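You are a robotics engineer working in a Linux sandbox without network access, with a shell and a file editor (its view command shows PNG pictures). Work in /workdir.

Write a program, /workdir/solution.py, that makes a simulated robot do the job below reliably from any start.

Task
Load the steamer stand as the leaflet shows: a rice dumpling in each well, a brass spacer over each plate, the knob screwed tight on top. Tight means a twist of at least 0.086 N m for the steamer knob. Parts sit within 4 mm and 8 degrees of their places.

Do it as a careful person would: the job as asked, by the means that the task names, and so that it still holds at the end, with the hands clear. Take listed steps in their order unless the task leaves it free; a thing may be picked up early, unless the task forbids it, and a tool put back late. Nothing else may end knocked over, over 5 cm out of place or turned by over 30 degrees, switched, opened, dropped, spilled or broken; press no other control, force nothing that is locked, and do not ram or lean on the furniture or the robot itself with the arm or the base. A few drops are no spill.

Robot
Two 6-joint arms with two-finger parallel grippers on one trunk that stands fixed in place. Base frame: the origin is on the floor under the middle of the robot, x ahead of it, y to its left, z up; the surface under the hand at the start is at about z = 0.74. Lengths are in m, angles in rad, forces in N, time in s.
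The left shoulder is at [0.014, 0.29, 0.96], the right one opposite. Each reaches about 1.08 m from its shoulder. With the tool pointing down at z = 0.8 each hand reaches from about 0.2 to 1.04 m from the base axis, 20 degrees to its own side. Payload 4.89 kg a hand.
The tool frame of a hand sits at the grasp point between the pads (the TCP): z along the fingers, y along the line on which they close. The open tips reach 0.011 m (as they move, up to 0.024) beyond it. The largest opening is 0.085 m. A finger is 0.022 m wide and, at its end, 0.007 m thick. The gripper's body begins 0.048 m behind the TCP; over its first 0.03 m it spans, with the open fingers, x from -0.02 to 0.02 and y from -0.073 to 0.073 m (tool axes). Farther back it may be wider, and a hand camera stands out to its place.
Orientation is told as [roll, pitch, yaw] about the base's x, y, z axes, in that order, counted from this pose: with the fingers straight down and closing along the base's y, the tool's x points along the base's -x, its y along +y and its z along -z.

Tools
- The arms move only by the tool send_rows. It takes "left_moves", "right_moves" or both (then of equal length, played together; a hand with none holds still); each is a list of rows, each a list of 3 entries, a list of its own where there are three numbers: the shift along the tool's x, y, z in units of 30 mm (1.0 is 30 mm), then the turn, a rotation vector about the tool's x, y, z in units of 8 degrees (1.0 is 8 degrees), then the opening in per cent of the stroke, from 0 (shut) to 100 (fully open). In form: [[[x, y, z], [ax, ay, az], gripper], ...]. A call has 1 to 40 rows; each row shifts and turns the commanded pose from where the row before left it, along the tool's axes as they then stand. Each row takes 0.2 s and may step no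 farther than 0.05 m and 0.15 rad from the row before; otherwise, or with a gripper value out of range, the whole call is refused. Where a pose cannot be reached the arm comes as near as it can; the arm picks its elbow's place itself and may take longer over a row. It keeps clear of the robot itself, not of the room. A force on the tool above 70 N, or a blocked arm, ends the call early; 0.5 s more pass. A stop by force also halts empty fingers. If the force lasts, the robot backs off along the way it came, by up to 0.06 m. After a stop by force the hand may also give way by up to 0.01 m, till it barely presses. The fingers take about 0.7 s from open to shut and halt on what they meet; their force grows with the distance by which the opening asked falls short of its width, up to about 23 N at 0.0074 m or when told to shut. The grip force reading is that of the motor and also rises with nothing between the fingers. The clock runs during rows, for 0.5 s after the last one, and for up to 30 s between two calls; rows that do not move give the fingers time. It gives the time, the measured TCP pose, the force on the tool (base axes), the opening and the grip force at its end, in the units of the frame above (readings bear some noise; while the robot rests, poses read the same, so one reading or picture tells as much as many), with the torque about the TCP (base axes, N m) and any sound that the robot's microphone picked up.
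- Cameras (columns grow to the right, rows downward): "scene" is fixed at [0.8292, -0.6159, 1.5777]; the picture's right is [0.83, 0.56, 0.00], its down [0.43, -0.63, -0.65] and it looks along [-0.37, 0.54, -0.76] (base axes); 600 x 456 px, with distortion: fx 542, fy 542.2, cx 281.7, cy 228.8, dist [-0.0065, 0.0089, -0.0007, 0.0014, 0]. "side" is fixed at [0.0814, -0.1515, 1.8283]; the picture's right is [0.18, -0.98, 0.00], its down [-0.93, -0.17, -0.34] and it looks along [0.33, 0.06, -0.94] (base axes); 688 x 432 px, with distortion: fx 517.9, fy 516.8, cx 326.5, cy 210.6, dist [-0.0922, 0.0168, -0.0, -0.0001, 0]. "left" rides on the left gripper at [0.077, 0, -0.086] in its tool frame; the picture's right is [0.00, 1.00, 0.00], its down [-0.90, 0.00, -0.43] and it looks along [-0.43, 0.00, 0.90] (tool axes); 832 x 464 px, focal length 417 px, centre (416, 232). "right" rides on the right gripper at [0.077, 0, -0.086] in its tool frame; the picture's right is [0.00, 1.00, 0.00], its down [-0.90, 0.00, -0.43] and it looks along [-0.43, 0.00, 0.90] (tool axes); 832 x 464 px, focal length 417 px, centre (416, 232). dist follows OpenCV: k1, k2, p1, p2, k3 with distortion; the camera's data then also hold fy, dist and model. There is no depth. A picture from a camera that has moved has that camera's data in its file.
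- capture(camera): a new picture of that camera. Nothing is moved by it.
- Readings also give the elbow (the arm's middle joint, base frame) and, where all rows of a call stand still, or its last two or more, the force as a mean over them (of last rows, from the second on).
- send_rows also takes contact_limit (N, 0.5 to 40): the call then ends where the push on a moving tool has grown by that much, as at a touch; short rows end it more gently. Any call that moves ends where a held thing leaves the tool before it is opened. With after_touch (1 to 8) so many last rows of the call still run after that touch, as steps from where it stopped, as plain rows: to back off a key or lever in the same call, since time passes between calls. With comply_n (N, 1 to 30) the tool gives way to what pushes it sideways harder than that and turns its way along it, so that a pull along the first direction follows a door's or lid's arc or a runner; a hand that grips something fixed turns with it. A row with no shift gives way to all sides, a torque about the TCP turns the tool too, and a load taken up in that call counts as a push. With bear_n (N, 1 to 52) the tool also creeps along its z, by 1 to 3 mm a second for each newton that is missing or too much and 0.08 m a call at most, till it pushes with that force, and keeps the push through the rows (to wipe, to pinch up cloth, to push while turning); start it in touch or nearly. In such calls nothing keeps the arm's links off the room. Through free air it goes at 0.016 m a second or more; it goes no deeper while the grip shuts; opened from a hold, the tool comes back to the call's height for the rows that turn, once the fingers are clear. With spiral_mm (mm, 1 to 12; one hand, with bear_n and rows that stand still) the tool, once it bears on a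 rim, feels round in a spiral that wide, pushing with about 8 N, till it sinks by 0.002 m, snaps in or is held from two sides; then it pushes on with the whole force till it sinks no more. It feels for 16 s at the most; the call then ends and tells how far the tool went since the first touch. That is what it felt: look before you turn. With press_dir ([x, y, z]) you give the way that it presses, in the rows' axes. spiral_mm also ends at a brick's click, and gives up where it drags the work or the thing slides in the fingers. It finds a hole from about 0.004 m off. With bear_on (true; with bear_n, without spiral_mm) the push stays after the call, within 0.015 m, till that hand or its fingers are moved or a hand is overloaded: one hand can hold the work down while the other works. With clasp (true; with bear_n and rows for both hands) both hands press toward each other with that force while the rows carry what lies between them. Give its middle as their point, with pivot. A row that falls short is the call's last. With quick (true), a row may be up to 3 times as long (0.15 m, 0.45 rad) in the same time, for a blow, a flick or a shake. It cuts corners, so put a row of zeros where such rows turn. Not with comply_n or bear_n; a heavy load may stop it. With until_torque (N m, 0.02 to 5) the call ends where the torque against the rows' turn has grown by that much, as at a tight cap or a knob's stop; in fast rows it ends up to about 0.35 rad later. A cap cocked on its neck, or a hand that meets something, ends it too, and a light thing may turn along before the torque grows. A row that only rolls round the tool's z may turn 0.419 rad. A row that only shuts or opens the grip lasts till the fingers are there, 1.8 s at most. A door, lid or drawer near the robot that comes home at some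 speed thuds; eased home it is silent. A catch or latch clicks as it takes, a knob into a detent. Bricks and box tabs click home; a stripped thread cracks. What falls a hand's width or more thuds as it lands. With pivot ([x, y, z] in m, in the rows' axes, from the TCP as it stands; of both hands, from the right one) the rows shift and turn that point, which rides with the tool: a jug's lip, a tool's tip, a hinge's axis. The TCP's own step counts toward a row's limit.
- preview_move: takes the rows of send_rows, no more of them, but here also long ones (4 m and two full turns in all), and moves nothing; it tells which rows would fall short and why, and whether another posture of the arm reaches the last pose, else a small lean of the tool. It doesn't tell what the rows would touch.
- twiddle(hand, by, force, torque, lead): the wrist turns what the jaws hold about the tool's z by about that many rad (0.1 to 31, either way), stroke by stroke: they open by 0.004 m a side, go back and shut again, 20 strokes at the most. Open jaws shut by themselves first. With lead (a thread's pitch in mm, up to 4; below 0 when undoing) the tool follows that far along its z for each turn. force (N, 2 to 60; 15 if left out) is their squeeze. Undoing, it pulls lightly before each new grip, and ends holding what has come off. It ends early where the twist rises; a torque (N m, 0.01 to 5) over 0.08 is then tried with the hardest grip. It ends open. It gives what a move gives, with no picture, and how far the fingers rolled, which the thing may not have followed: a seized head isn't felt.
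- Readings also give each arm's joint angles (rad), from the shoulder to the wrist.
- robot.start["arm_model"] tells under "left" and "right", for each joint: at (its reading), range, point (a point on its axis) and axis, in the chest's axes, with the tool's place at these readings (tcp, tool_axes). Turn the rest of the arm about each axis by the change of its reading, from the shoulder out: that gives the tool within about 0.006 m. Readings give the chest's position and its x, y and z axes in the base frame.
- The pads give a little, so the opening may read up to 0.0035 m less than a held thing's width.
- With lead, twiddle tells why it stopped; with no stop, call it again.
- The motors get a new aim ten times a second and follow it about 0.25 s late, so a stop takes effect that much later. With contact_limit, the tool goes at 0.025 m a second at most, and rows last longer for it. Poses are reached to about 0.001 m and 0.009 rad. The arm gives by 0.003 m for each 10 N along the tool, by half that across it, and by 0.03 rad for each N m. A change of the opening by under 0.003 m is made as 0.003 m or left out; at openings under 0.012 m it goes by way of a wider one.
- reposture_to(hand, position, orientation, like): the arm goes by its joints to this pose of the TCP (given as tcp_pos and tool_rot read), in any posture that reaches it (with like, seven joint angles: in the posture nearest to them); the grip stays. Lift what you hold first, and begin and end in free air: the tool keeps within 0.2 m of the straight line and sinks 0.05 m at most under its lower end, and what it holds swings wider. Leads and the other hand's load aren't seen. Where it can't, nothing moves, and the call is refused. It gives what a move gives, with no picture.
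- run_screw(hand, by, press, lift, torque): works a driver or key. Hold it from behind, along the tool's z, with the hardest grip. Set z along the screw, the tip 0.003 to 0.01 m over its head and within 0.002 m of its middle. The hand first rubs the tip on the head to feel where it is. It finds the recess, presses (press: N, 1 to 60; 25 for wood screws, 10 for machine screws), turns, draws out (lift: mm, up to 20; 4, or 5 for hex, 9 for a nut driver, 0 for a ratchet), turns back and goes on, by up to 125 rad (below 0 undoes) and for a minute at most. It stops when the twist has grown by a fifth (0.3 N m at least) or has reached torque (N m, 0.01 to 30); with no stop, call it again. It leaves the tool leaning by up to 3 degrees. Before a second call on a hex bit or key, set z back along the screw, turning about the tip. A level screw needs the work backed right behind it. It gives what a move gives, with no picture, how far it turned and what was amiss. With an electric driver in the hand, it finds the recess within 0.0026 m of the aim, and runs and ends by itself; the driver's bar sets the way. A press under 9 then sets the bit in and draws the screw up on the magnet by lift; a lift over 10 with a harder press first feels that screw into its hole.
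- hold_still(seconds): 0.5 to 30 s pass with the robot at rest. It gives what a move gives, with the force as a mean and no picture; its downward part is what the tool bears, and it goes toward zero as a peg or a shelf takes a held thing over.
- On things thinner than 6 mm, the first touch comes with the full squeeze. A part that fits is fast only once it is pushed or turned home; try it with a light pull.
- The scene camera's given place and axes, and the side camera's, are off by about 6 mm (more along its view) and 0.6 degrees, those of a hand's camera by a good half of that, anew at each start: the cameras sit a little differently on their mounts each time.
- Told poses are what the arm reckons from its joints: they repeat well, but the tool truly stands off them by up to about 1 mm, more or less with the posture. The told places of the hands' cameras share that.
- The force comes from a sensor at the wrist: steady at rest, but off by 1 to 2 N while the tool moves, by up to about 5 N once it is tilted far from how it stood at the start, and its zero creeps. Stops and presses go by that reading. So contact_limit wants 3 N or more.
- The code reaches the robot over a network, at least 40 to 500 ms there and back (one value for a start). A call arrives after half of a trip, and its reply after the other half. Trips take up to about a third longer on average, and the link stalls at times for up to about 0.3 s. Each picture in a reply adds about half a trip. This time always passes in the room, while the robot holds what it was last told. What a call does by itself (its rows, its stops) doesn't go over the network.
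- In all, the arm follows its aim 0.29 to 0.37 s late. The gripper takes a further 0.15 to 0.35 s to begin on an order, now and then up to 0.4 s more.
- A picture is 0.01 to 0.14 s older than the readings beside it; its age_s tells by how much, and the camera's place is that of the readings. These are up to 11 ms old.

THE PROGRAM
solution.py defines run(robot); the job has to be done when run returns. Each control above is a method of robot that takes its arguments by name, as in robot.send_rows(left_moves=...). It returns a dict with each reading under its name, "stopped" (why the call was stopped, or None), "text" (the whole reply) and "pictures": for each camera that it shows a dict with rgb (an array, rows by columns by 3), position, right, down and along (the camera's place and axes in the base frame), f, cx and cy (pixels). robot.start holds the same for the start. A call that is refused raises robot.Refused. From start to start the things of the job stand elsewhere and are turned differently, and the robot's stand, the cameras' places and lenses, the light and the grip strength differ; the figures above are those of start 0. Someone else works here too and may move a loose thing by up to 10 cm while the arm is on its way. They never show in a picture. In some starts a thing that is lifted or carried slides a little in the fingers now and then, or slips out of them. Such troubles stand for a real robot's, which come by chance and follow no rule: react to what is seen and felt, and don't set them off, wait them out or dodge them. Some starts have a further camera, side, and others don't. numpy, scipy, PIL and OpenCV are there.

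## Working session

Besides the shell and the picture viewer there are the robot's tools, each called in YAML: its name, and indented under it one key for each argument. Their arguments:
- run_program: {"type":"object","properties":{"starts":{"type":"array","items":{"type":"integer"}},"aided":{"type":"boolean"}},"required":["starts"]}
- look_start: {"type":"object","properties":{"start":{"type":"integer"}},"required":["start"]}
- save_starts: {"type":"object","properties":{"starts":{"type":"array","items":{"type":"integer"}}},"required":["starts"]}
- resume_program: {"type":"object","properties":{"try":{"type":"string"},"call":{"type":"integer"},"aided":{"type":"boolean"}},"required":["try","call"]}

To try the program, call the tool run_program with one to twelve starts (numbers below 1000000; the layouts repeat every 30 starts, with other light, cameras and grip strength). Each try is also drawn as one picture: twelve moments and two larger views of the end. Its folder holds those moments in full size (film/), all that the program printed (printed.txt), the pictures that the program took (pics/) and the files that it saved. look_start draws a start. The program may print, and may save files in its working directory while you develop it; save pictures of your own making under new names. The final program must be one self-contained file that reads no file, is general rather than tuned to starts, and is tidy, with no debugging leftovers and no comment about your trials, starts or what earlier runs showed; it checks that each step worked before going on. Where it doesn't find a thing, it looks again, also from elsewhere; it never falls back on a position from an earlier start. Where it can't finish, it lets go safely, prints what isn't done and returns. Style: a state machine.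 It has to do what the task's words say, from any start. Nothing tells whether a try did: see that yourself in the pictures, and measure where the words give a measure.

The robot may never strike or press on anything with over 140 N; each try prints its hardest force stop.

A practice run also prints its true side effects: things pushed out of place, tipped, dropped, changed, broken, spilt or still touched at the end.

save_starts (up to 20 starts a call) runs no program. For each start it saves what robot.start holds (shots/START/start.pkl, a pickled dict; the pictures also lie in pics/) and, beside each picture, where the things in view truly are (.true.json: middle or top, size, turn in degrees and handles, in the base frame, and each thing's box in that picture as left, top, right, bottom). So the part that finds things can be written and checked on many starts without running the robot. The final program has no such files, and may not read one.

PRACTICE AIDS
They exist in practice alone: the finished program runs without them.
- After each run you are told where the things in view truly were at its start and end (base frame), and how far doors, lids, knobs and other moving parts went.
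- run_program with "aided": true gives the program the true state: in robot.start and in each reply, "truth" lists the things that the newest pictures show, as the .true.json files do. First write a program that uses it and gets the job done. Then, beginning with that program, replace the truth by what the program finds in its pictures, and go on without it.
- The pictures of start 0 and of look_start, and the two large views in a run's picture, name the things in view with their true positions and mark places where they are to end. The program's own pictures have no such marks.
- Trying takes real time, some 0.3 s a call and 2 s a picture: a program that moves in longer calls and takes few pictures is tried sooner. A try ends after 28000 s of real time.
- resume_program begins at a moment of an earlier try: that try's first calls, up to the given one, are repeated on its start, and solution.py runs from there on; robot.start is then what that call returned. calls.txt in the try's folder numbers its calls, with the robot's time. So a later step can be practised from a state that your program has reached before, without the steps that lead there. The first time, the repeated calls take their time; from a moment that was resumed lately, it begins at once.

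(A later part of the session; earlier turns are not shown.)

```bash
cd /workdir; mkdir -p dev view; cat > dev/summ.py <<'E'
import pickle, json, glob, numpy as np, cv2
for i in range(30):
    s=pickle.load(open(f'shots/{i}/start.pkl','rb'))
    th={}
    for f in glob.glob(f'shots/{i}/pics/*.true.json'):
        for t in json.load(open(f))['things']:
            th[(t['name'],tuple(t['centre']))]=t
    print('==',i,list(s['pictures'].keys()),'L',s['left_tcp_pos'],s['left_tool_rot'],'R',s['right_tcp_pos'],s['right_tool_rot'], s['chest position'])
    names=sorted(set(k[0] for k in th))
    for n in names:
        L=[t for k,t in th.items() if k[0]==n]
        if n=='rice dumpling':
            c=np.array([t['centre'] for t in L]); print('  ',n,len(L),c.min(0),c.max(0),L[0]['size'],L[0]['foot_top_z'])
        else:
            print('  ',n,len(L),[ (t['centre'],t['yaw']) for t in L],L[0]['size'],L[0]['foot_top_z'], [k for k in L[0] if k not in ('name','centre','size','yaw','tilt','foot_top_z','box')])
E
python3 dev/summ.py
```

```text
== 0 ['scene', 'right', 'left', 'side'] L [0.55, 0.1061, 1.0213] [0.0, 0.002, 0.002] R [0.6039, -0.5101, 1.0308] [0.0, 0.0, 0.0] [-0.0, 0.0, 0.96]
   brass spacer 3 [([0.319, -0.126, 0.753], 49.0), ([0.336, -0.209, 0.753], -153.0), ([0.342, -0.249, 0.753], 90.0)] [0.022, 0.022, 0.018] [0.744, 0.762] []
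   rice dumpling 9 [ 0.393 -0.32   0.761] [ 0.581 -0.126  0.761] [0.037, 0.037, 0.035] [0.744, 0.779]
   steamer plate 3 [([0.38, 0.379, 0.762], -93.0), ([0.372, 0.209, 0.762], -73.0), ([0.538, 0.287, 0.762], -53.0)] [0.15, 0.148, 0.028] [0.748, 0.776] []
   steamer stand 1 [([0.45, 0.025, 0.819], -78.0)] [0.12, 0.12, 0.159] [0.74, 0.899] []
== 1 ['scene', 'right', 'left', 'side'] L [0.5208, 0.208, 1.0917] [0.0, 0.001, 0.0] R [0.6142, -0.1951, 1.0478] [0.002, -0.003, -0.002] [0.0, -0.0, 0.9599]
   brass spacer 3 [([0.274, -0.036, 0.753], 88.0), ([0.268, -0.077, 0.753], -170.0), ([0.276, -0.135, 0.753], -90.0)] [0.022, 0.022, 0.018] [0.744, 0.762] []
   rice dumpling 9 [ 0.326 -0.213  0.761] [ 0.498 -0.05   0.761] [0.037, 0.037, 0.035] [0.744, 0.779]
   steamer plate 3 [([0.293, 0.486, 0.762], -90.0), ([0.293, 0.316, 0.762], -70.0), ([0.491, 0.45, 0.762], 177.0)] [0.15, 0.148, 0.028] [0.748, 0.776] []
   steamer stand 1 [([0.448, 0.116, 0.819], -29.0)] [0.12, 0.12, 0.159] [0.74, 0.899] []
== 2 ['scene', 'right', 'left', 'side'] L [0.5605, 0.0047, 1.0133] [0.0, 0.0, 0.0] R [0.5241, -0.4599, 1.0195] [0.0, -0.002, 0.0] [-0.0001, 0.0, 0.9599]
   brass spacer 3 [([0.271, -0.186, 0.753], -33.0), ([0.31, -0.242, 0.753], -142.0), ([0.265, -0.231, 0.753], 115.0)] [0.022, 0.022, 0.018] [0.744, 0.762] []
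   rice dumpling 9 [ 0.366 -0.378  0.761] [ 0.531 -0.177  0.761] [0.037, 0.037, 0.035] [0.744, 0.779]
   steamer plate 3 [([0.326, 0.314, 0.762], -95.0), ([0.31, 0.145, 0.762], -75.0), ([0.479, 0.215, 0.762], -55.0)] [0.15, 0.148, 0.028] [0.748, 0.776] []
   steamer stand 1 [([0.478, -0.053, 0.819], 83.0)] [0.12, 0.12, 0.159] [0.74, 0.899] []
== 3 ['scene', 'right', 'left', 'side'] L [0.5406, 0.148, 1.0337] [0.0, 0.0, 0.002] R [0.5543, -0.3461, 1.0659] [0.0, 0.0, 0.0] [-0.0001, 0.0001, 0.96]
   brass spacer 3 [([0.362, -0.165, 0.753], -166.0), ([0.401, -0.123, 0.753], 78.0), ([0.336, -0.093, 0.749], 1.0)] [0.022, 0.022, 0.018] [0.744, 0.762] []
   rice dumpling 9 [ 0.438 -0.268  0.761] [ 0.636 -0.074  0.761] [0.037, 0.037, 0.035] [0.744, 0.779]
   steamer plate 3 [([0.436, 0.5, 0.762], 158.0), ([0.412, 0.246, 0.762], -68.0), ([0.649, 0.399, 0.762], -174.0)] [0.15, 0.148, 0.028] [0.73, 0.793] []
   steamer stand 1 [([0.544, 0.066, 0.819], 94.0)] [0.12, 0.12, 0.159] [0.74, 0.899] []
== 4 ['scene', 'right', 'left', 'side'] L [0.5505, 0.1046, 1.0586] [0.0, 0.0, 0.0] R [0.652, -0.3843, 1.0579] [0.0, 0.0, 0.0] [0.0, -0.0001, 0.9599]
   brass spacer 3 [([0.322, -0.091, 0.753], -81.0), ([0.292, -0.145, 0.753], 90.0), ([0.292, -0.199, 0.753], 90.0)] [0.022, 0.022, 0.018] [0.744, 0.762] []
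   rice dumpling 9 [ 0.37  -0.247  0.761] [ 0.53  -0.098  0.761] [0.037, 0.037, 0.035] [0.744, 0.779]
   steamer plate 3 [([0.326, 0.412, 0.762], -98.0), ([0.303, 0.244, 0.762], -78.0), ([0.475, 0.306, 0.762], -58.0)] [0.15, 0.148, 0.028] [0.748, 0.776] []
   steamer stand 1 [([0.386, 0.039, 0.819], -6.0)] [0.12, 0.12, 0.159] [0.74, 0.899] []
== 5 ['scene', 'right', 'left', 'side'] L [0.5978, 0.1242, 1.0153] [0.0, 0.0, 0.0] R [0.6547, -0.4705, 1.073] [0.0, 0.0, 0.0] [0.0001, -0.0001, 0.9601]
   brass spacer 3 [([0.294, -0.075, 0.753], -147.0), ([0.292, -0.145, 0.753], 90.0), ([0.292, -0.199, 0.753], 90.0)] [0.022, 0.022, 0.018] [0.744, 0.762] []
   rice dumpling 9 [ 0.321 -0.272  0.761] [ 0.514 -0.074  0.761] [0.037, 0.037, 0.035] [0.744, 0.779]
   steamer plate 3 [([0.32, 0.422, 0.762], -96.0), ([0.303, 0.253, 0.762], -76.0), ([0.473, 0.321, 0.762], -56.0)] [0.15, 0.148, 0.028] [0.748, 0.776] []
   steamer stand 1 [([0.478, 0.042, 0.819], -170.0)] [0.12, 0.12, 0.159] [0.74, 0.899] []
== 6 ['scene', 'right', 'left', 'side'] L [0.6258, 0.2351, 1.0388] [0.0, 0.0, 0.0] R [0.5521, -0.286, 1.0303] [0.0, 0.0, 0.0] [0.0, -0.0001, 0.9602]
   brass spacer 3 [([0.279, -0.085, 0.753], 88.0), ([0.277, -0.139, 0.753], 88.0), ([0.275, -0.193, 0.753], 88.0)] [0.022, 0.022, 0.018] [0.744, 0.762] []
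   rice dumpling 9 [ 0.332 -0.249  0.761] [ 0.518 -0.1    0.761] [0.037, 0.037, 0.035] [0.744, 0.779]
   steamer plate 3 [([0.305, 0.494, 0.762], -144.0), ([0.318, 0.247, 0.762], -68.0), ([0.519, 0.421, 0.762], 79.0)] [0.15, 0.148, 0.028] [0.748, 0.776] []
   steamer stand 1 [([0.462, 0.059, 0.819], -171.0)] [0.12, 0.12, 0.159] [0.74, 0.899] []
== 7 ['scene', 'right', 'left', 'side'] L [0.5434, 0.139, 1.0245] [0.0, -0.002, 0.0] R [0.5095, -0.3515, 1.0899] [0.0, -0.002, 0.0] [-0.0, -0.0, 0.9599]
   brass spacer 3 [([0.325, -0.108, 0.753], -75.0), ([0.292, -0.145, 0.753], 90.0), ([0.292, -0.199, 0.753], 90.0)] [0.022, 0.022, 0.018] [0.744, 0.762] []
   rice dumpling 9 [ 0.355 -0.274  0.761] [ 0.535 -0.077  0.761] [0.037, 0.037, 0.035] [0.744, 0.779]
   steamer plate 3 [([0.315, 0.492, 0.762], -171.0), ([0.302, 0.251, 0.762], -74.0), ([0.497, 0.272, 0.762], -1.0)] [0.15, 0.148, 0.028] [0.748, 0.776] []
   steamer stand 1 [([0.45, 0.034, 0.819], -89.0)] [0.12, 0.12, 0.159] [0.74, 0.899] []
== 8 ['scene', 'right', 'left', 'side'] L [0.7025, 0.3691, 0.9817] [0.0, 0.0, 0.0] R [0.7184, -0.2551, 0.9923] [-0.002, 0.0, 0.0] [-0.0002, -0.0002, 0.96]
   brass spacer 3 [([0.273, 0.013, 0.753], 89.0), ([0.272, -0.041, 0.753], 89.0), ([0.255, -0.103, 0.753], 147.0)] [0.022, 0.022, 0.018] [0.744, 0.762] []
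   rice dumpling 9 [ 0.324 -0.174  0.761] [0.502 0.026 0.761] [0.037, 0.037, 0.035] [0.744, 0.779]
   steamer plate 3 [([0.318, 0.505, 0.762], -93.0), ([0.309, 0.336, 0.762], -73.0), ([0.475, 0.412, 0.762], -53.0)] [0.15, 0.148, 0.028] [0.748, 0.776] []
   steamer stand 1 [([0.381, 0.143, 0.819], -97.0)] [0.12, 0.12, 0.159] [0.74, 0.899] []
== 9 ['scene', 'right', 'left', 'side'] L [0.5465, 0.1244, 1.0824] [0.0, 0.0, 0.0] R [0.6423, -0.4352, 1.011] [0.0, 0.0, 0.0] [0.0001, -0.0, 0.9599]
   brass spacer 3 [([0.28, -0.085, 0.753], 89.0), ([0.253, -0.139, 0.753], 102.0), ([0.297, -0.154, 0.753], 136.0)] [0.022, 0.022, 0.018] [0.744, 0.762] []
   rice dumpling 9 [ 0.356 -0.279  0.761] [ 0.494 -0.078  0.762] [0.037, 0.037, 0.035] [0.744, 0.779]
   steamer plate 3 [([0.316, 0.42, 0.762], -90.0), ([0.316, 0.25, 0.762], -70.0), ([0.478, 0.335, 0.762], -50.0)] [0.15, 0.148, 0.028] [0.748, 0.776] []
   steamer stand 1 [([0.385, 0.065, 0.819], 166.0)] [0.12, 0.12, 0.159] [0.74, 0.899] []
== 10 ['scene', 'right', 'left', 'side'] L [0.5465, 0.1258, 1.022] [0.0, -0.002, 0.0] R [0.5677, -0.4028, 1.0707] [0.002, 0.0, 0.002] [-0.0, -0.0001, 0.96]
   brass spacer 3 [([0.33, -0.088, 0.753], 87.0), ([0.327, -0.142, 0.753], 87.0), ([0.323, -0.196, 0.753], 87.0)] [0.022, 0.022, 0.018] [0.744, 0.762] []
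   rice dumpling 9 [ 0.378 -0.264  0.761] [ 0.563 -0.096  0.762] [0.037, 0.037, 0.035] [0.744, 0.779]
   steamer plate 3 [([0.362, 0.398, 0.762], -91.0), ([0.36, 0.228, 0.762], -71.0), ([0.523, 0.311, 0.762], -51.0)] [0.15, 0.148, 0.028] [0.748, 0.776] []
   steamer stand 1 [([0.513, 0.045, 0.819], -167.0)] [0.12, 0.12, 0.159] [0.74, 0.899] []
== 11 ['scene', 'right', 'left', 'side'] L [0.6699, 0.2171, 1.0222] [0.0, 0.002, 0.002] R [0.6141, -0.3231, 1.0421] [0.0, 0.0, 0.0] [0.0, -0.0001, 0.96]
   brass spacer 3 [([0.292, -0.091, 0.753], 90.0), ([0.226, -0.183, 0.749], 135.0), ([0.292, -0.199, 0.753], 90.0)] [0.022, 0.022, 0.018] [0.744, 0.762] []
   rice dumpling 9 [ 0.343 -0.277  0.761] [ 0.537 -0.073  0.762] [0.037, 0.037, 0.035] [0.744, 0.779]
   steamer plate 3 [([0.328, 0.417, 0.762], -95.0), ([0.314, 0.247, 0.762], -75.0), ([0.482, 0.319, 0.762], -55.0)] [0.15, 0.148, 0.028] [0.748, 0.776] []
   steamer stand 1 [([0.436, 0.049, 0.819], -161.0)] [0.12, 0.12, 0.159] [0.74, 0.899] []
== 12 ['scene', 'right', 'left', 'side'] L [0.6377, 0.2591, 1.0388] [0.0, 0.0, 0.0] R [0.5434, -0.3314, 1.0858] [0.002, -0.001, 0.002] [0.0001, 0.0, 0.9599]
   brass spacer 3 [([0.365, -0.136, 0.753], 11.0), ([0.405, -0.152, 0.753], -69.0), ([0.392, -0.199, 0.753], 90.0)] [0.022, 0.022, 0.018] [0.744, 0.762] []
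   rice dumpling 9 [ 0.464 -0.278  0.761] [ 0.63  -0.103  0.761] [0.037, 0.037, 0.035] [0.744, 0.779]
   steamer plate 3 [([0.402, 0.411, 0.762], -87.0), ([0.412, 0.241, 0.762], -67.0), ([0.608, 0.408, 0.762], 101.0)] [0.15, 0.148, 0.028] [0.748, 0.776] []
   steamer stand 1 [([0.485, 0.053, 0.819], -83.0)] [0.12, 0.12, 0.159] [0.74, 0.899] []
== 13 ['scene', 'right', 'left', 'side'] L [0.5379, 0.1593, 1.0857] [0.0, -0.002, 0.002] R [0.5344, -0.2963, 1.0396] [0.0, 0.0, 0.0] [0.0001, -0.0, 0.96]
   brass spacer 3 [([0.692, -0.091, 0.753], 90.0), ([0.692, -0.145, 0.753], 90.0), ([0.692, -0.199, 0.753], 90.0)] [0.022, 0.022, 0.018] [0.744, 0.762] []
   rice dumpling 9 [ 0.77  -0.264  0.761] [ 0.908 -0.103  0.761] [0.037, 0.037, 0.035] [0.744, 0.779]
   steamer plate 3 [([0.726, 0.415, 0.762], -88.0), ([0.731, 0.245, 0.762], -68.0), ([0.89, 0.335, 0.762], -48.0)] [0.15, 0.148, 0.028] [0.748, 0.776] []
   steamer stand 1 [([0.794, 0.033, 0.819], -96.0)] [0.12, 0.12, 0.159] [0.74, 0.899] []
== 14 ['scene', 'right', 'left', 'side'] L [0.6249, 0.1614, 1.0566] [0.0, 0.0, 0.0] R [0.618, -0.2839, 1.0829] [0.002, 0.0, 0.0] [-0.0, -0.0001, 0.9599]
   brass spacer 3 [([0.342, -0.091, 0.753], 90.0), ([0.342, -0.145, 0.753], 90.0), ([0.342, -0.199, 0.753], 90.0)] [0.022, 0.022, 0.018] [0.744, 0.762] []
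   rice dumpling 9 [ 0.42  -0.281  0.761] [ 0.571 -0.075  0.762] [0.037, 0.037, 0.035] [0.744, 0.779]
   steamer plate 3 [([0.365, 0.423, 0.762], -91.0), ([0.361, 0.253, 0.762], -71.0), ([0.525, 0.335, 0.762], -51.0)] [0.15, 0.148, 0.028] [0.748, 0.776] []
   steamer stand 1 [([0.422, 0.051, 0.819], -107.0)] [0.12, 0.12, 0.159] [0.74, 0.899] []
== 15 ['scene', 'right', 'left', 'side'] L [0.5852, 0.1569, 1.0203] [0.0, 0.0, 0.0] R [0.6219, -0.4197, 1.0739] [0.0, 0.0, 0.0] [-0.0001, -0.0001, 0.9602]
   brass spacer 3 [([0.303, -0.182, 0.753], -118.0), ([0.291, -0.118, 0.753], -24.0), ([0.258, -0.177, 0.753], -92.0)] [0.022, 0.022, 0.018] [0.744, 0.762] []
   rice dumpling 9 [ 0.345 -0.254  0.761] [ 0.528 -0.08   0.761] [0.037, 0.037, 0.035] [0.744, 0.779]
   steamer plate 3 [([0.302, 0.426, 0.762], -92.0), ([0.295, 0.256, 0.762], -72.0), ([0.489, 0.396, 0.762], 84.0)] [0.15, 0.148, 0.028] [0.748, 0.776] []
   steamer stand 1 [([0.414, 0.078, 0.819], -90.0)] [0.12, 0.12, 0.159] [0.74, 0.899] []
== 16 ['scene', 'right', 'left', 'side'] L [0.6076, 0.2852, 1.0508] [0.0, 0.0, 0.0] R [0.5854, -0.2899, 1.0484] [-0.002, -0.002, 0.002] [-0.0, 0.0001, 0.9601]
   brass spacer 3 [([0.376, -0.02, 0.753], -87.0), ([0.405, -0.156, 0.753], -140.0), ([0.329, -0.099, 0.749], 105.0)] [0.022, 0.022, 0.018] [0.744, 0.762] []
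   rice dumpling 9 [ 0.422 -0.197  0.761] [ 0.615 -0.023  0.761] [0.037, 0.037, 0.035] [0.744, 0.779]
   steamer plate 3 [([0.384, 0.522, 0.762], 180.0), ([0.405, 0.301, 0.762], -70.0), ([0.611, 0.461, 0.762], 16.0)] [0.15, 0.148, 0.028] [0.748, 0.776] []
   steamer stand 1 [([0.566, 0.089, 0.819], 178.0)] [0.12, 0.12, 0.159] [0.74, 0.899] []
== 17 ['scene', 'right', 'left', 'side'] L [0.6179, 0.2827, 1.0781] [0.0, -0.002, 0.0] R [0.5048, -0.2436, 1.0767] [0.0, 0.0, 0.0] [0.0001, 0.0001, 0.96]
   brass spacer 3 [([0.321, -0.033, 0.753], 86.0), ([0.317, -0.087, 0.753], 86.0), ([0.313, -0.141, 0.753], 86.0)] [0.022, 0.022, 0.018] [0.744, 0.762] []
   rice dumpling 9 [ 0.368 -0.224  0.761] [ 0.545 -0.031  0.761] [0.037, 0.037, 0.035] [0.744, 0.779]
   steamer plate 3 [([0.358, 0.455, 0.762], -87.0), ([0.367, 0.286, 0.762], -67.0), ([0.524, 0.379, 0.762], -47.0)] [0.15, 0.148, 0.028] [0.748, 0.776] []
   steamer stand 1 [([0.427, 0.1, 0.819], -169.0)] [0.12, 0.12, 0.159] [0.74, 0.899] []
== 18 ['scene', 'right', 'left', 'side'] L [0.5495, 0.1104, 0.986] [0.0, 0.0, 0.0] R [0.6529, -0.4298, 1.0189] [0.0, 0.0, 0.0] [-0.0001, -0.0, 0.96]
   brass spacer 3 [([0.392, -0.141, 0.753], 90.0), ([0.36, -0.179, 0.753], -76.0), ([0.392, -0.249, 0.753], 90.0)] [0.022, 0.022, 0.018] [0.744, 0.762] []
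   rice dumpling 9 [ 0.443 -0.323  0.761] [ 0.632 -0.128  0.761] [0.037, 0.037, 0.035] [0.744, 0.779]
   steamer plate 3 [([0.417, 0.352, 0.762], -90.0), ([0.418, 0.182, 0.762], -70.0), ([0.607, 0.208, 0.762], 176.0)] [0.15, 0.148, 0.028] [0.748, 0.776] []
   steamer stand 1 [([0.487, -0.006, 0.819], -99.0)] [0.12, 0.12, 0.159] [0.74, 0.899] []
== 19 ['scene', 'right', 'left', 'side'] L [0.6036, 0.4429, 1.0743] [0.0, 0.0, 0.0] R [0.6495, -0.116, 1.0001] [0.0, 0.0, 0.0] [0.0001, 0.0, 0.96]
   brass spacer 3 [([0.357, -0.075, 0.753], 78.0), ([0.415, -0.078, 0.753], -143.0), ([0.337, 0.031, 0.749], -154.0)] [0.022, 0.022, 0.018] [0.744, 0.762] []
   rice dumpling 9 [ 0.45  -0.16   0.761] [0.643 0.018 0.761] [0.037, 0.037, 0.035] [0.744, 0.779]
   steamer plate 3 [([0.42, 0.497, 0.762], -87.0), ([0.428, 0.327, 0.762], -67.0), ([0.585, 0.419, 0.762], -47.0)] [0.15, 0.148, 0.028] [0.748, 0.776] []
   steamer stand 1 [([0.456, 0.144, 0.819], 92.0)] [0.12, 0.12, 0.159] [0.74, 0.899] []
== 20 ['scene', 'right', 'left', 'side'] L [0.5455, 0.1288, 1.0443] [0.0, 0.0, 0.0] R [0.5985, -0.3851, 1.0618] [-0.004, 0.0, 0.0] [0.0, 0.0001, 0.9602]
   brass spacer 3 [([0.324, -0.136, 0.753], 86.0), ([0.307, -0.174, 0.753], 87.0), ([0.309, -0.215, 0.753], 95.0)] [0.022, 0.022, 0.018] [0.744, 0.762] []
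   rice dumpling 9 [ 0.386 -0.323  0.761] [ 0.538 -0.155  0.761] [0.037, 0.037, 0.035] [0.744, 0.779]
   steamer plate 3 [([0.365, 0.356, 0.762], -92.0), ([0.36, 0.186, 0.762], -72.0), ([0.525, 0.267, 0.762], -52.0)] [0.15, 0.148, 0.028] [0.748, 0.776] []
   steamer stand 1 [([0.458, 0.004, 0.819], -93.0)] [0.12, 0.12, 0.159] [0.74, 0.899] []
== 21 ['scene', 'right', 'left', 'side'] L [0.5448, 0.1328, 1.0782] [0.0, 0.0, 0.004] R [0.6417, -0.4515, 1.0437] [0.0, -0.001, -0.002] [0.0001, 0.0002, 0.9599]
   brass spacer 3 [([0.292, -0.091, 0.753], 90.0), ([0.292, -0.145, 0.753], 90.0), ([0.279, -0.192, 0.753], -67.0)] [0.022, 0.022, 0.018] [0.744, 0.762] []
   rice dumpling 9 [ 0.37  -0.247  0.761] [ 0.535 -0.075  0.761] [0.037, 0.037, 0.035] [0.744, 0.779]
   steamer plate 3 [([0.31, 0.422, 0.762], -94.0), ([0.298, 0.252, 0.762], -74.0), ([0.504, 0.415, 0.762], -177.0)] [0.15, 0.148, 0.028] [0.748, 0.776] []
   steamer stand 1 [([0.374, 0.057, 0.819], 126.0)] [0.12, 0.12, 0.159] [0.74, 0.899] []
== 22 ['scene', 'right', 'left', 'side'] L [0.5279, 0.1886, 1.0441] [0.0, 0.0, 0.0] R [0.5931, -0.271, 1.0314] [0.0, 0.002, 0.0] [0.0001, 0.0, 0.9599]
   brass spacer 3 [([0.283, -0.145, 0.753], -119.0), ([0.293, -0.186, 0.753], -108.0), ([0.233, -0.155, 0.749], -82.0)] [0.022, 0.022, 0.018] [0.744, 0.762] []
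   rice dumpling 9 [ 0.361 -0.28   0.761] [ 0.518 -0.072  0.762] [0.037, 0.037, 0.035] [0.744, 0.779]
   steamer plate 3 [([0.324, 0.424, 0.762], -88.0), ([0.331, 0.254, 0.762], -68.0), ([0.489, 0.345, 0.762], -48.0)] [0.15, 0.148, 0.028] [0.748, 0.776] []
   steamer stand 1 [([0.453, 0.048, 0.819], -77.0)] [0.12, 0.12, 0.159] [0.74, 0.899] []
== 23 ['scene', 'right', 'left', 'side'] L [0.5567, 0.0631, 1.0601] [0.0, 0.0, 0.0] R [0.5844, -0.3573, 0.9826] [0.0, 0.002, 0.002] [0.0001, -0.0002, 0.9598]
   brass spacer 3 [([0.359, -0.136, 0.753], 36.0), ([0.357, -0.206, 0.753], -177.0), ([0.317, -0.213, 0.753], -38.0)] [0.022, 0.022, 0.018] [0.744, 0.762] []
   rice dumpling 9 [ 0.309 -0.32   0.761] [ 0.576 -0.133  0.761] [0.037, 0.037, 0.035] [0.744, 0.779]
   steamer plate 3 [([0.37, 0.376, 0.762], -90.0), ([0.37, 0.206, 0.762], -70.0), ([0.532, 0.291, 0.762], -50.0)] [0.15, 0.148, 0.028] [0.748, 0.776] []
   steamer stand 1 [([0.498, 0.0, 0.819], -92.0)] [0.12, 0.12, 0.159] [0.74, 0.899] []
== 24 ['scene', 'right', 'left', 'side'] L [0.5641, 0.2266, 1.0324] [0.0, -0.002, -0.002] R [0.5176, -0.2151, 1.0156] [0.0, 0.0, 0.0] [0.0, -0.0, 0.96]
   brass spacer 3 [([0.311, -0.066, 0.753], 88.0), ([0.28, -0.119, 0.749], 25.0), ([0.342, -0.149, 0.753], 90.0)] [0.022, 0.022, 0.018] [0.744, 0.762] []
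   rice dumpling 9 [ 0.42  -0.206  0.761] [ 0.574 -0.026  0.761] [0.037, 0.037, 0.035] [0.744, 0.779]
   steamer plate 3 [([0.368, 0.461, 0.762], -88.0), ([0.373, 0.291, 0.762], -68.0), ([0.533, 0.38, 0.762], -48.0)] [0.15, 0.148, 0.028] [0.748, 0.776] []
   steamer stand 1 [([0.522, 0.1, 0.819], 98.0)] [0.12, 0.12, 0.159] [0.74, 0.899] []
== 25 ['scene', 'right', 'left', 'side'] L [0.5866, 0.1336, 1.0847] [0.0, 0.0, 0.0] R [0.5101, -0.4045, 0.9865] [-0.005, 0.0, 0.007] [-0.0, -0.0001, 0.96]
   brass spacer 3 [([0.342, -0.141, 0.753], 90.0), ([0.342, -0.195, 0.753], 90.0), ([0.368, -0.233, 0.753], -76.0)] [0.022, 0.022, 0.018] [0.744, 0.762] []
   rice dumpling 9 [ 0.42  -0.297  0.761] [ 0.56  -0.135  0.761] [0.037, 0.037, 0.035] [0.744, 0.779]
   steamer plate 3 [([0.367, 0.366, 0.762], -90.0), ([0.367, 0.196, 0.762], -70.0), ([0.529, 0.282, 0.762], -50.0)] [0.15, 0.148, 0.028] [0.748, 0.776] []
   steamer stand 1 [([0.502, -0.012, 0.819], -97.0)] [0.12, 0.12, 0.159] [0.74, 0.899] []
== 26 ['scene', 'right', 'left', 'side'] L [0.6365, 0.1454, 1.0552] [0.0, 0.0, 0.002] R [0.5458, -0.403, 1.0733] [-0.002, 0.0, 0.002] [-0.0, 0.0001, 0.96]
   brass spacer 3 [([0.31, -0.077, 0.753], -108.0), ([0.27, -0.138, 0.753], -88.0), ([0.292, -0.199, 0.753], 90.0)] [0.022, 0.022, 0.018] [0.744, 0.762] []
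   rice dumpling 9 [ 0.37  -0.281  0.761] [ 0.537 -0.103  0.762] [0.037, 0.037, 0.035] [0.744, 0.779]
   steamer plate 3 [([0.309, 0.408, 0.762], -87.0), ([0.319, 0.238, 0.762], -67.0), ([0.476, 0.332, 0.762], -47.0)] [0.15, 0.148, 0.028] [0.748, 0.776] []
   steamer stand 1 [([0.377, 0.045, 0.819], -17.0)] [0.12, 0.12, 0.159] [0.74, 0.899] []
== 27 ['scene', 'right', 'left', 'side'] L [0.5443, 0.1329, 1.067] [0.0, 0.0, 0.0] R [0.536, -0.3442, 1.0231] [0.0, 0.0, 0.0] [-0.0001, 0.0002, 0.96]
   brass spacer 3 [([0.313, -0.129, 0.753], -41.0), ([0.26, -0.142, 0.753], -112.0), ([0.323, -0.172, 0.753], 170.0)] [0.022, 0.022, 0.018] [0.744, 0.762] []
   rice dumpling 9 [ 0.37  -0.297  0.761] [ 0.532 -0.129  0.761] [0.037, 0.037, 0.035] [0.744, 0.779]
   steamer plate 3 [([0.314, 0.362, 0.762], -93.0), ([0.305, 0.192, 0.762], -73.0), ([0.471, 0.269, 0.762], -53.0)] [0.15, 0.148, 0.028] [0.748, 0.776] []
   steamer stand 1 [([0.408, -0.004, 0.819], -176.0)] [0.12, 0.12, 0.159] [0.74, 0.899] []
== 28 ['scene', 'right', 'left', 'side'] L [0.5397, 0.1518, 1.0852] [0.0, 0.0, 0.0] R [0.6464, -0.4349, 1.027] [0.0, 0.0, 0.0] [0.0001, -0.0, 0.9601]
   brass spacer 3 [([0.283, -0.083, 0.753], 173.0), ([0.292, -0.145, 0.753], 90.0), ([0.292, -0.199, 0.753], 90.0)] [0.022, 0.022, 0.018] [0.744, 0.762] []
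   rice dumpling 9 [ 0.353 -0.26   0.761] [ 0.524 -0.103  0.761] [0.037, 0.037, 0.035] [0.744, 0.779]
   steamer plate 3 [([0.314, 0.4, 0.762], -89.0), ([0.316, 0.23, 0.762], -69.0), ([0.477, 0.317, 0.762], -49.0)] [0.15, 0.148, 0.028] [0.748, 0.776] []
   steamer stand 1 [([0.441, 0.048, 0.819], -83.0)] [0.12, 0.12, 0.159] [0.74, 0.899] []
== 29 ['scene', 'right', 'left', 'side'] L [0.5536, 0.0865, 1.0852] [0.002, 0.0, 0.004] R [0.4805, -0.4234, 0.9973] [0.0, 0.0, 0.0] [0.0002, -0.0001, 0.9601]
   brass spacer 3 [([0.319, -0.201, 0.753], -156.0), ([0.342, -0.245, 0.753], 90.0), ([0.282, -0.285, 0.749], -39.0)] [0.022, 0.022, 0.018] [0.744, 0.762] []
   rice dumpling 9 [ 0.42  -0.368  0.761] [ 0.583 -0.182  0.761] [0.037, 0.037, 0.035] [0.744, 0.779]
   steamer plate 3 [([0.37, 0.328, 0.762], -96.0), ([0.353, 0.158, 0.762], -76.0), ([0.523, 0.227, 0.762], -56.0)] [0.15, 0.148, 0.028] [0.748, 0.776] []
   steamer stand 1 [([0.503, -0.05, 0.819], -93.0)] [0.12, 0.12, 0.159] [0.74, 0.899] []
```

```bash
cd /workdir; cat > dev/crop.py <<'E'
import sys, cv2
f,x0,y0,x1,y1,s,o=sys.argv[1:8]
im=cv2.imread(f)[int(y0):int(y1),int(x0):int(x1)]
cv2.imwrite(o,cv2.resize(im,None,fx=float(s),fy=float(s),interpolation=cv2.INTER_CUBIC))
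E
python3 - <<'E'
import pickle, cv2, numpy as np
for i in (0,1,2,3):
    s=pickle.load(open(f'/workdir/shots/{i}/start.pkl','rb'))
    P=s['pictures']
    W=1664
    canvas=np.zeros((1000,W,3),np.uint8)
    for k,(x,y) in dict(scene=(0,0),side=(832,0),left=(0,500),right=(832,500)).items():
        im=P[k]['rgb'][:,:,::-1]
        canvas[y:y+im.shape[0],x:x+im.shape[1]]=im
    cv2.imwrite(f'/workdir/view/s{i}.png',canvas)
E
python3 dev/crop.py shots/0/pics/000_side.png 60 0 480 320 3.5 view/a.png
```

```text
(no output)
```

View /workdir/view/a.png

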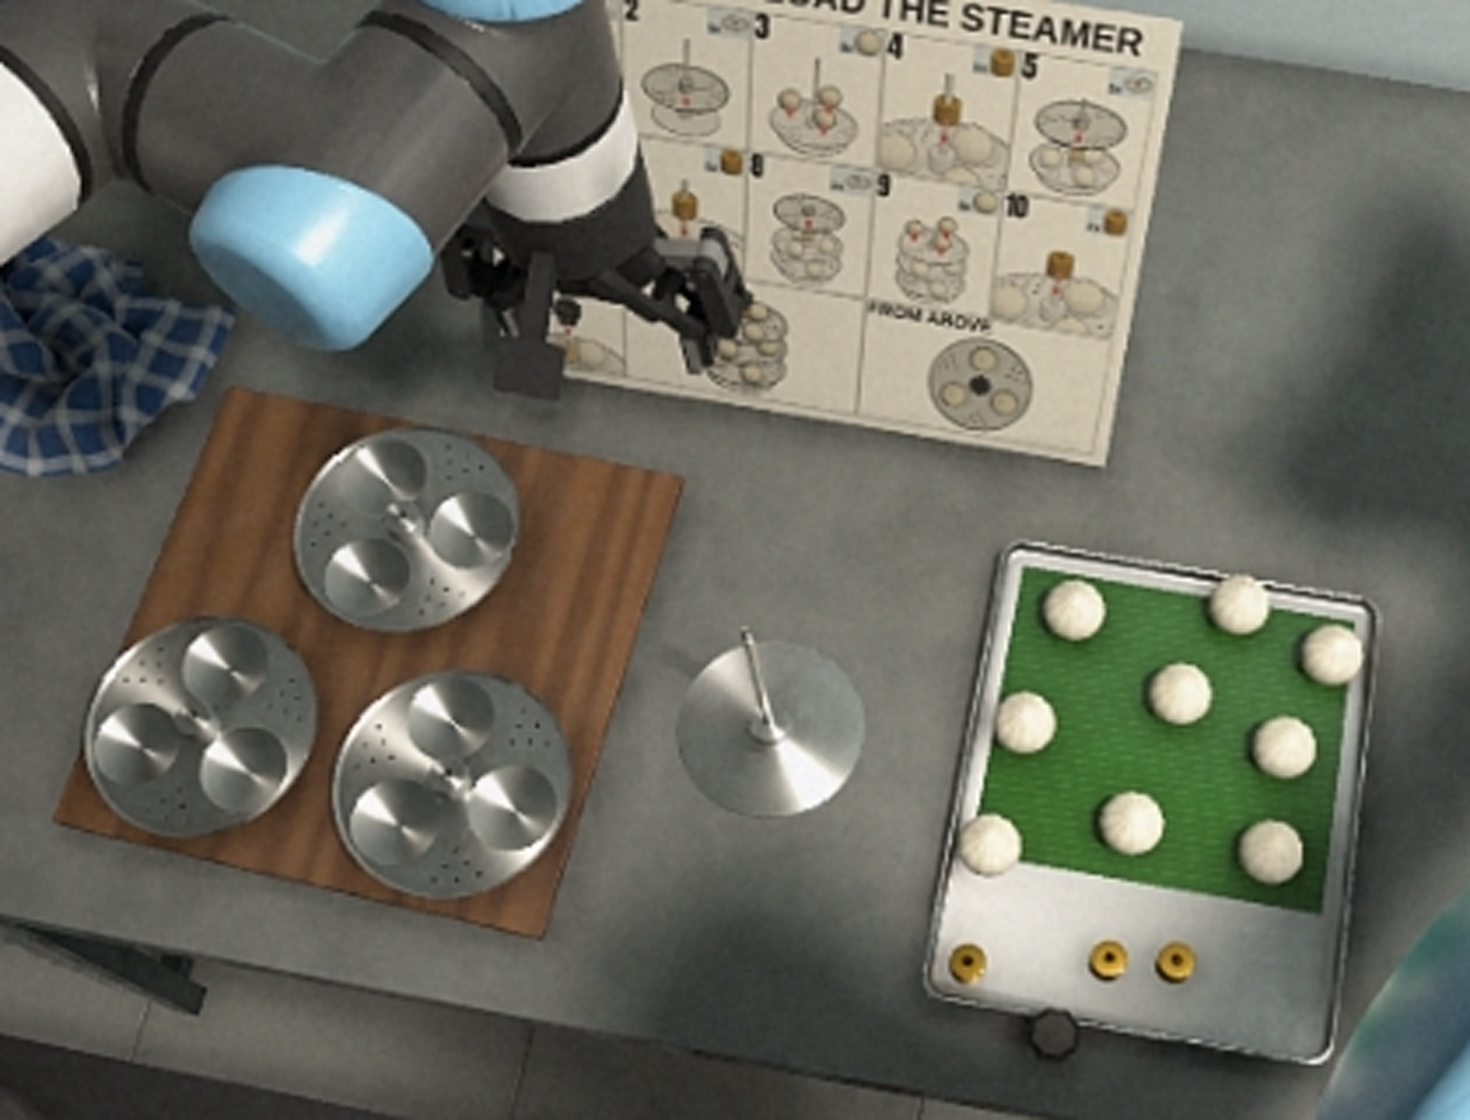

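View /workdir/view/s1.png

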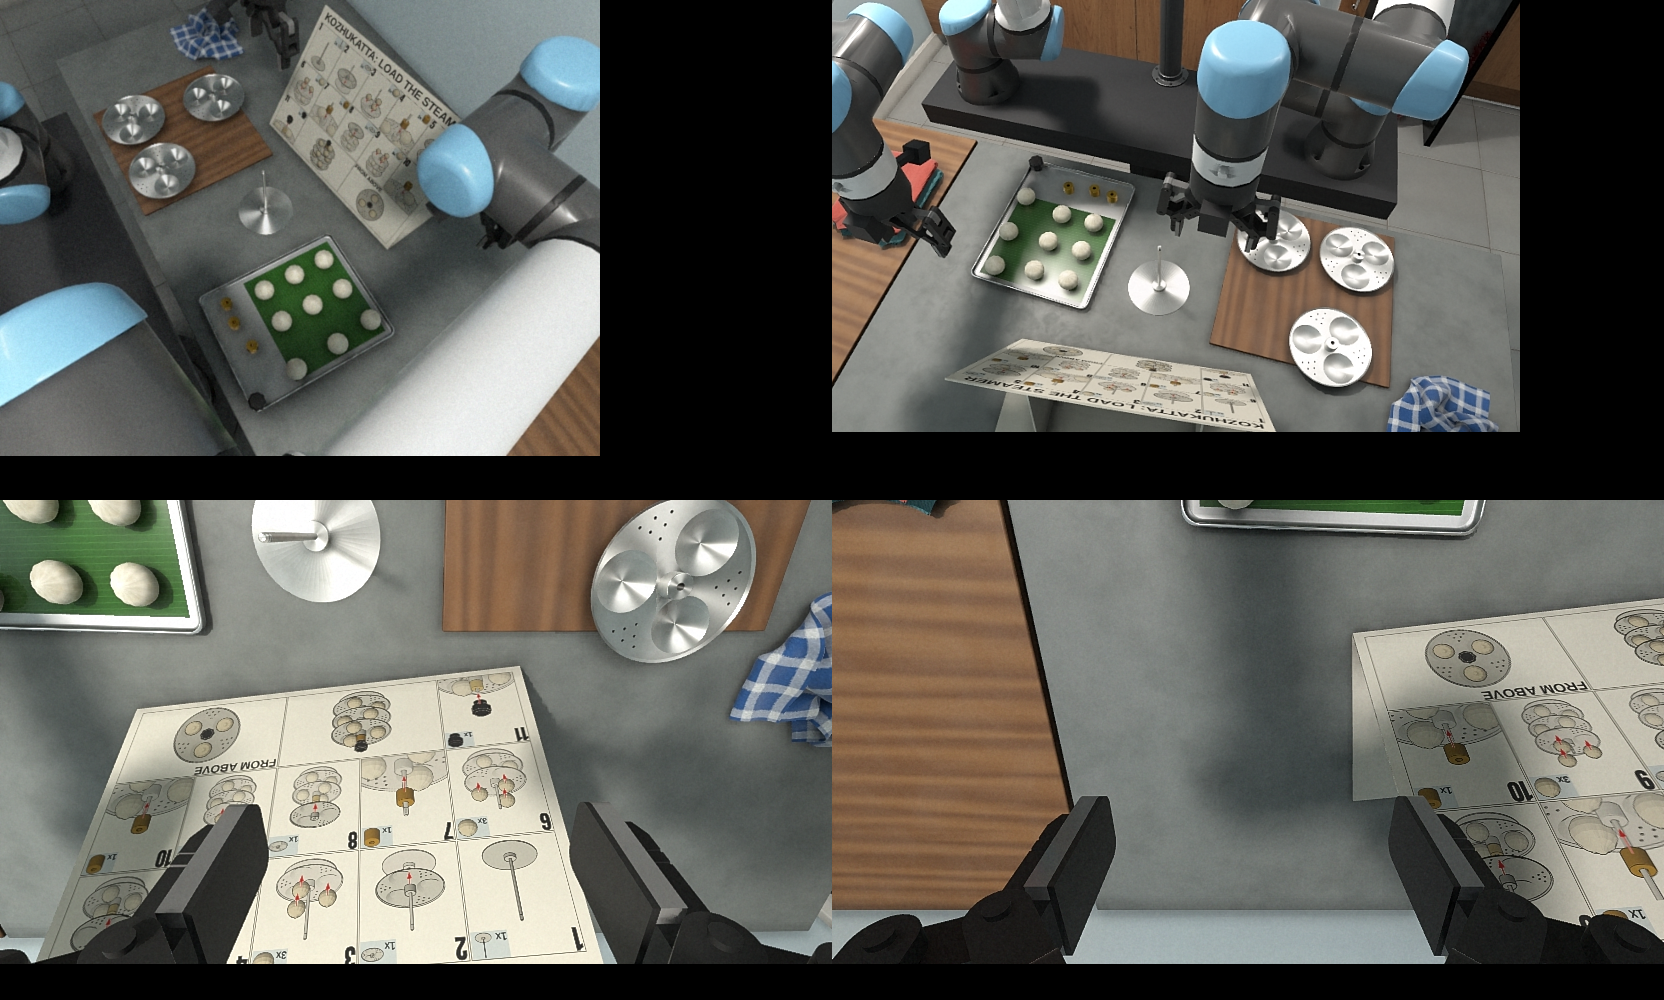

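```bash
cd /workdir; python3 - <<'E'
import pickle, cv2, numpy as np
for g in range(5):
    canvas=np.zeros((3*456+ 0,1288*1+ 0,3),np.uint8)
    cs=[]
    for h in range(2):
        canvas=np.zeros((3*456,1288,3),np.uint8)
        for j in range(3):
            i=g*6+h*3+j
            s=pickle.load(open(f'/workdir/shots/{i}/start.pkl','rb'))
            P=s['pictures']
            for k,x in dict(scene=0,side=600).items():
                if k not in P: continue
                im=P[k]['rgb'][:,:,::-1].copy()
                cv2.putText(im,f'{i} {k}',(5,20),0,0.7,(0,255,255),2)
                canvas[j*456:j*456+im.shape[0],x:x+im.shape[1]]=im
        cv2.imwrite(f'/workdir/view/g{g*2+h}.png',canvas)
E
```

```text
(no output)
```

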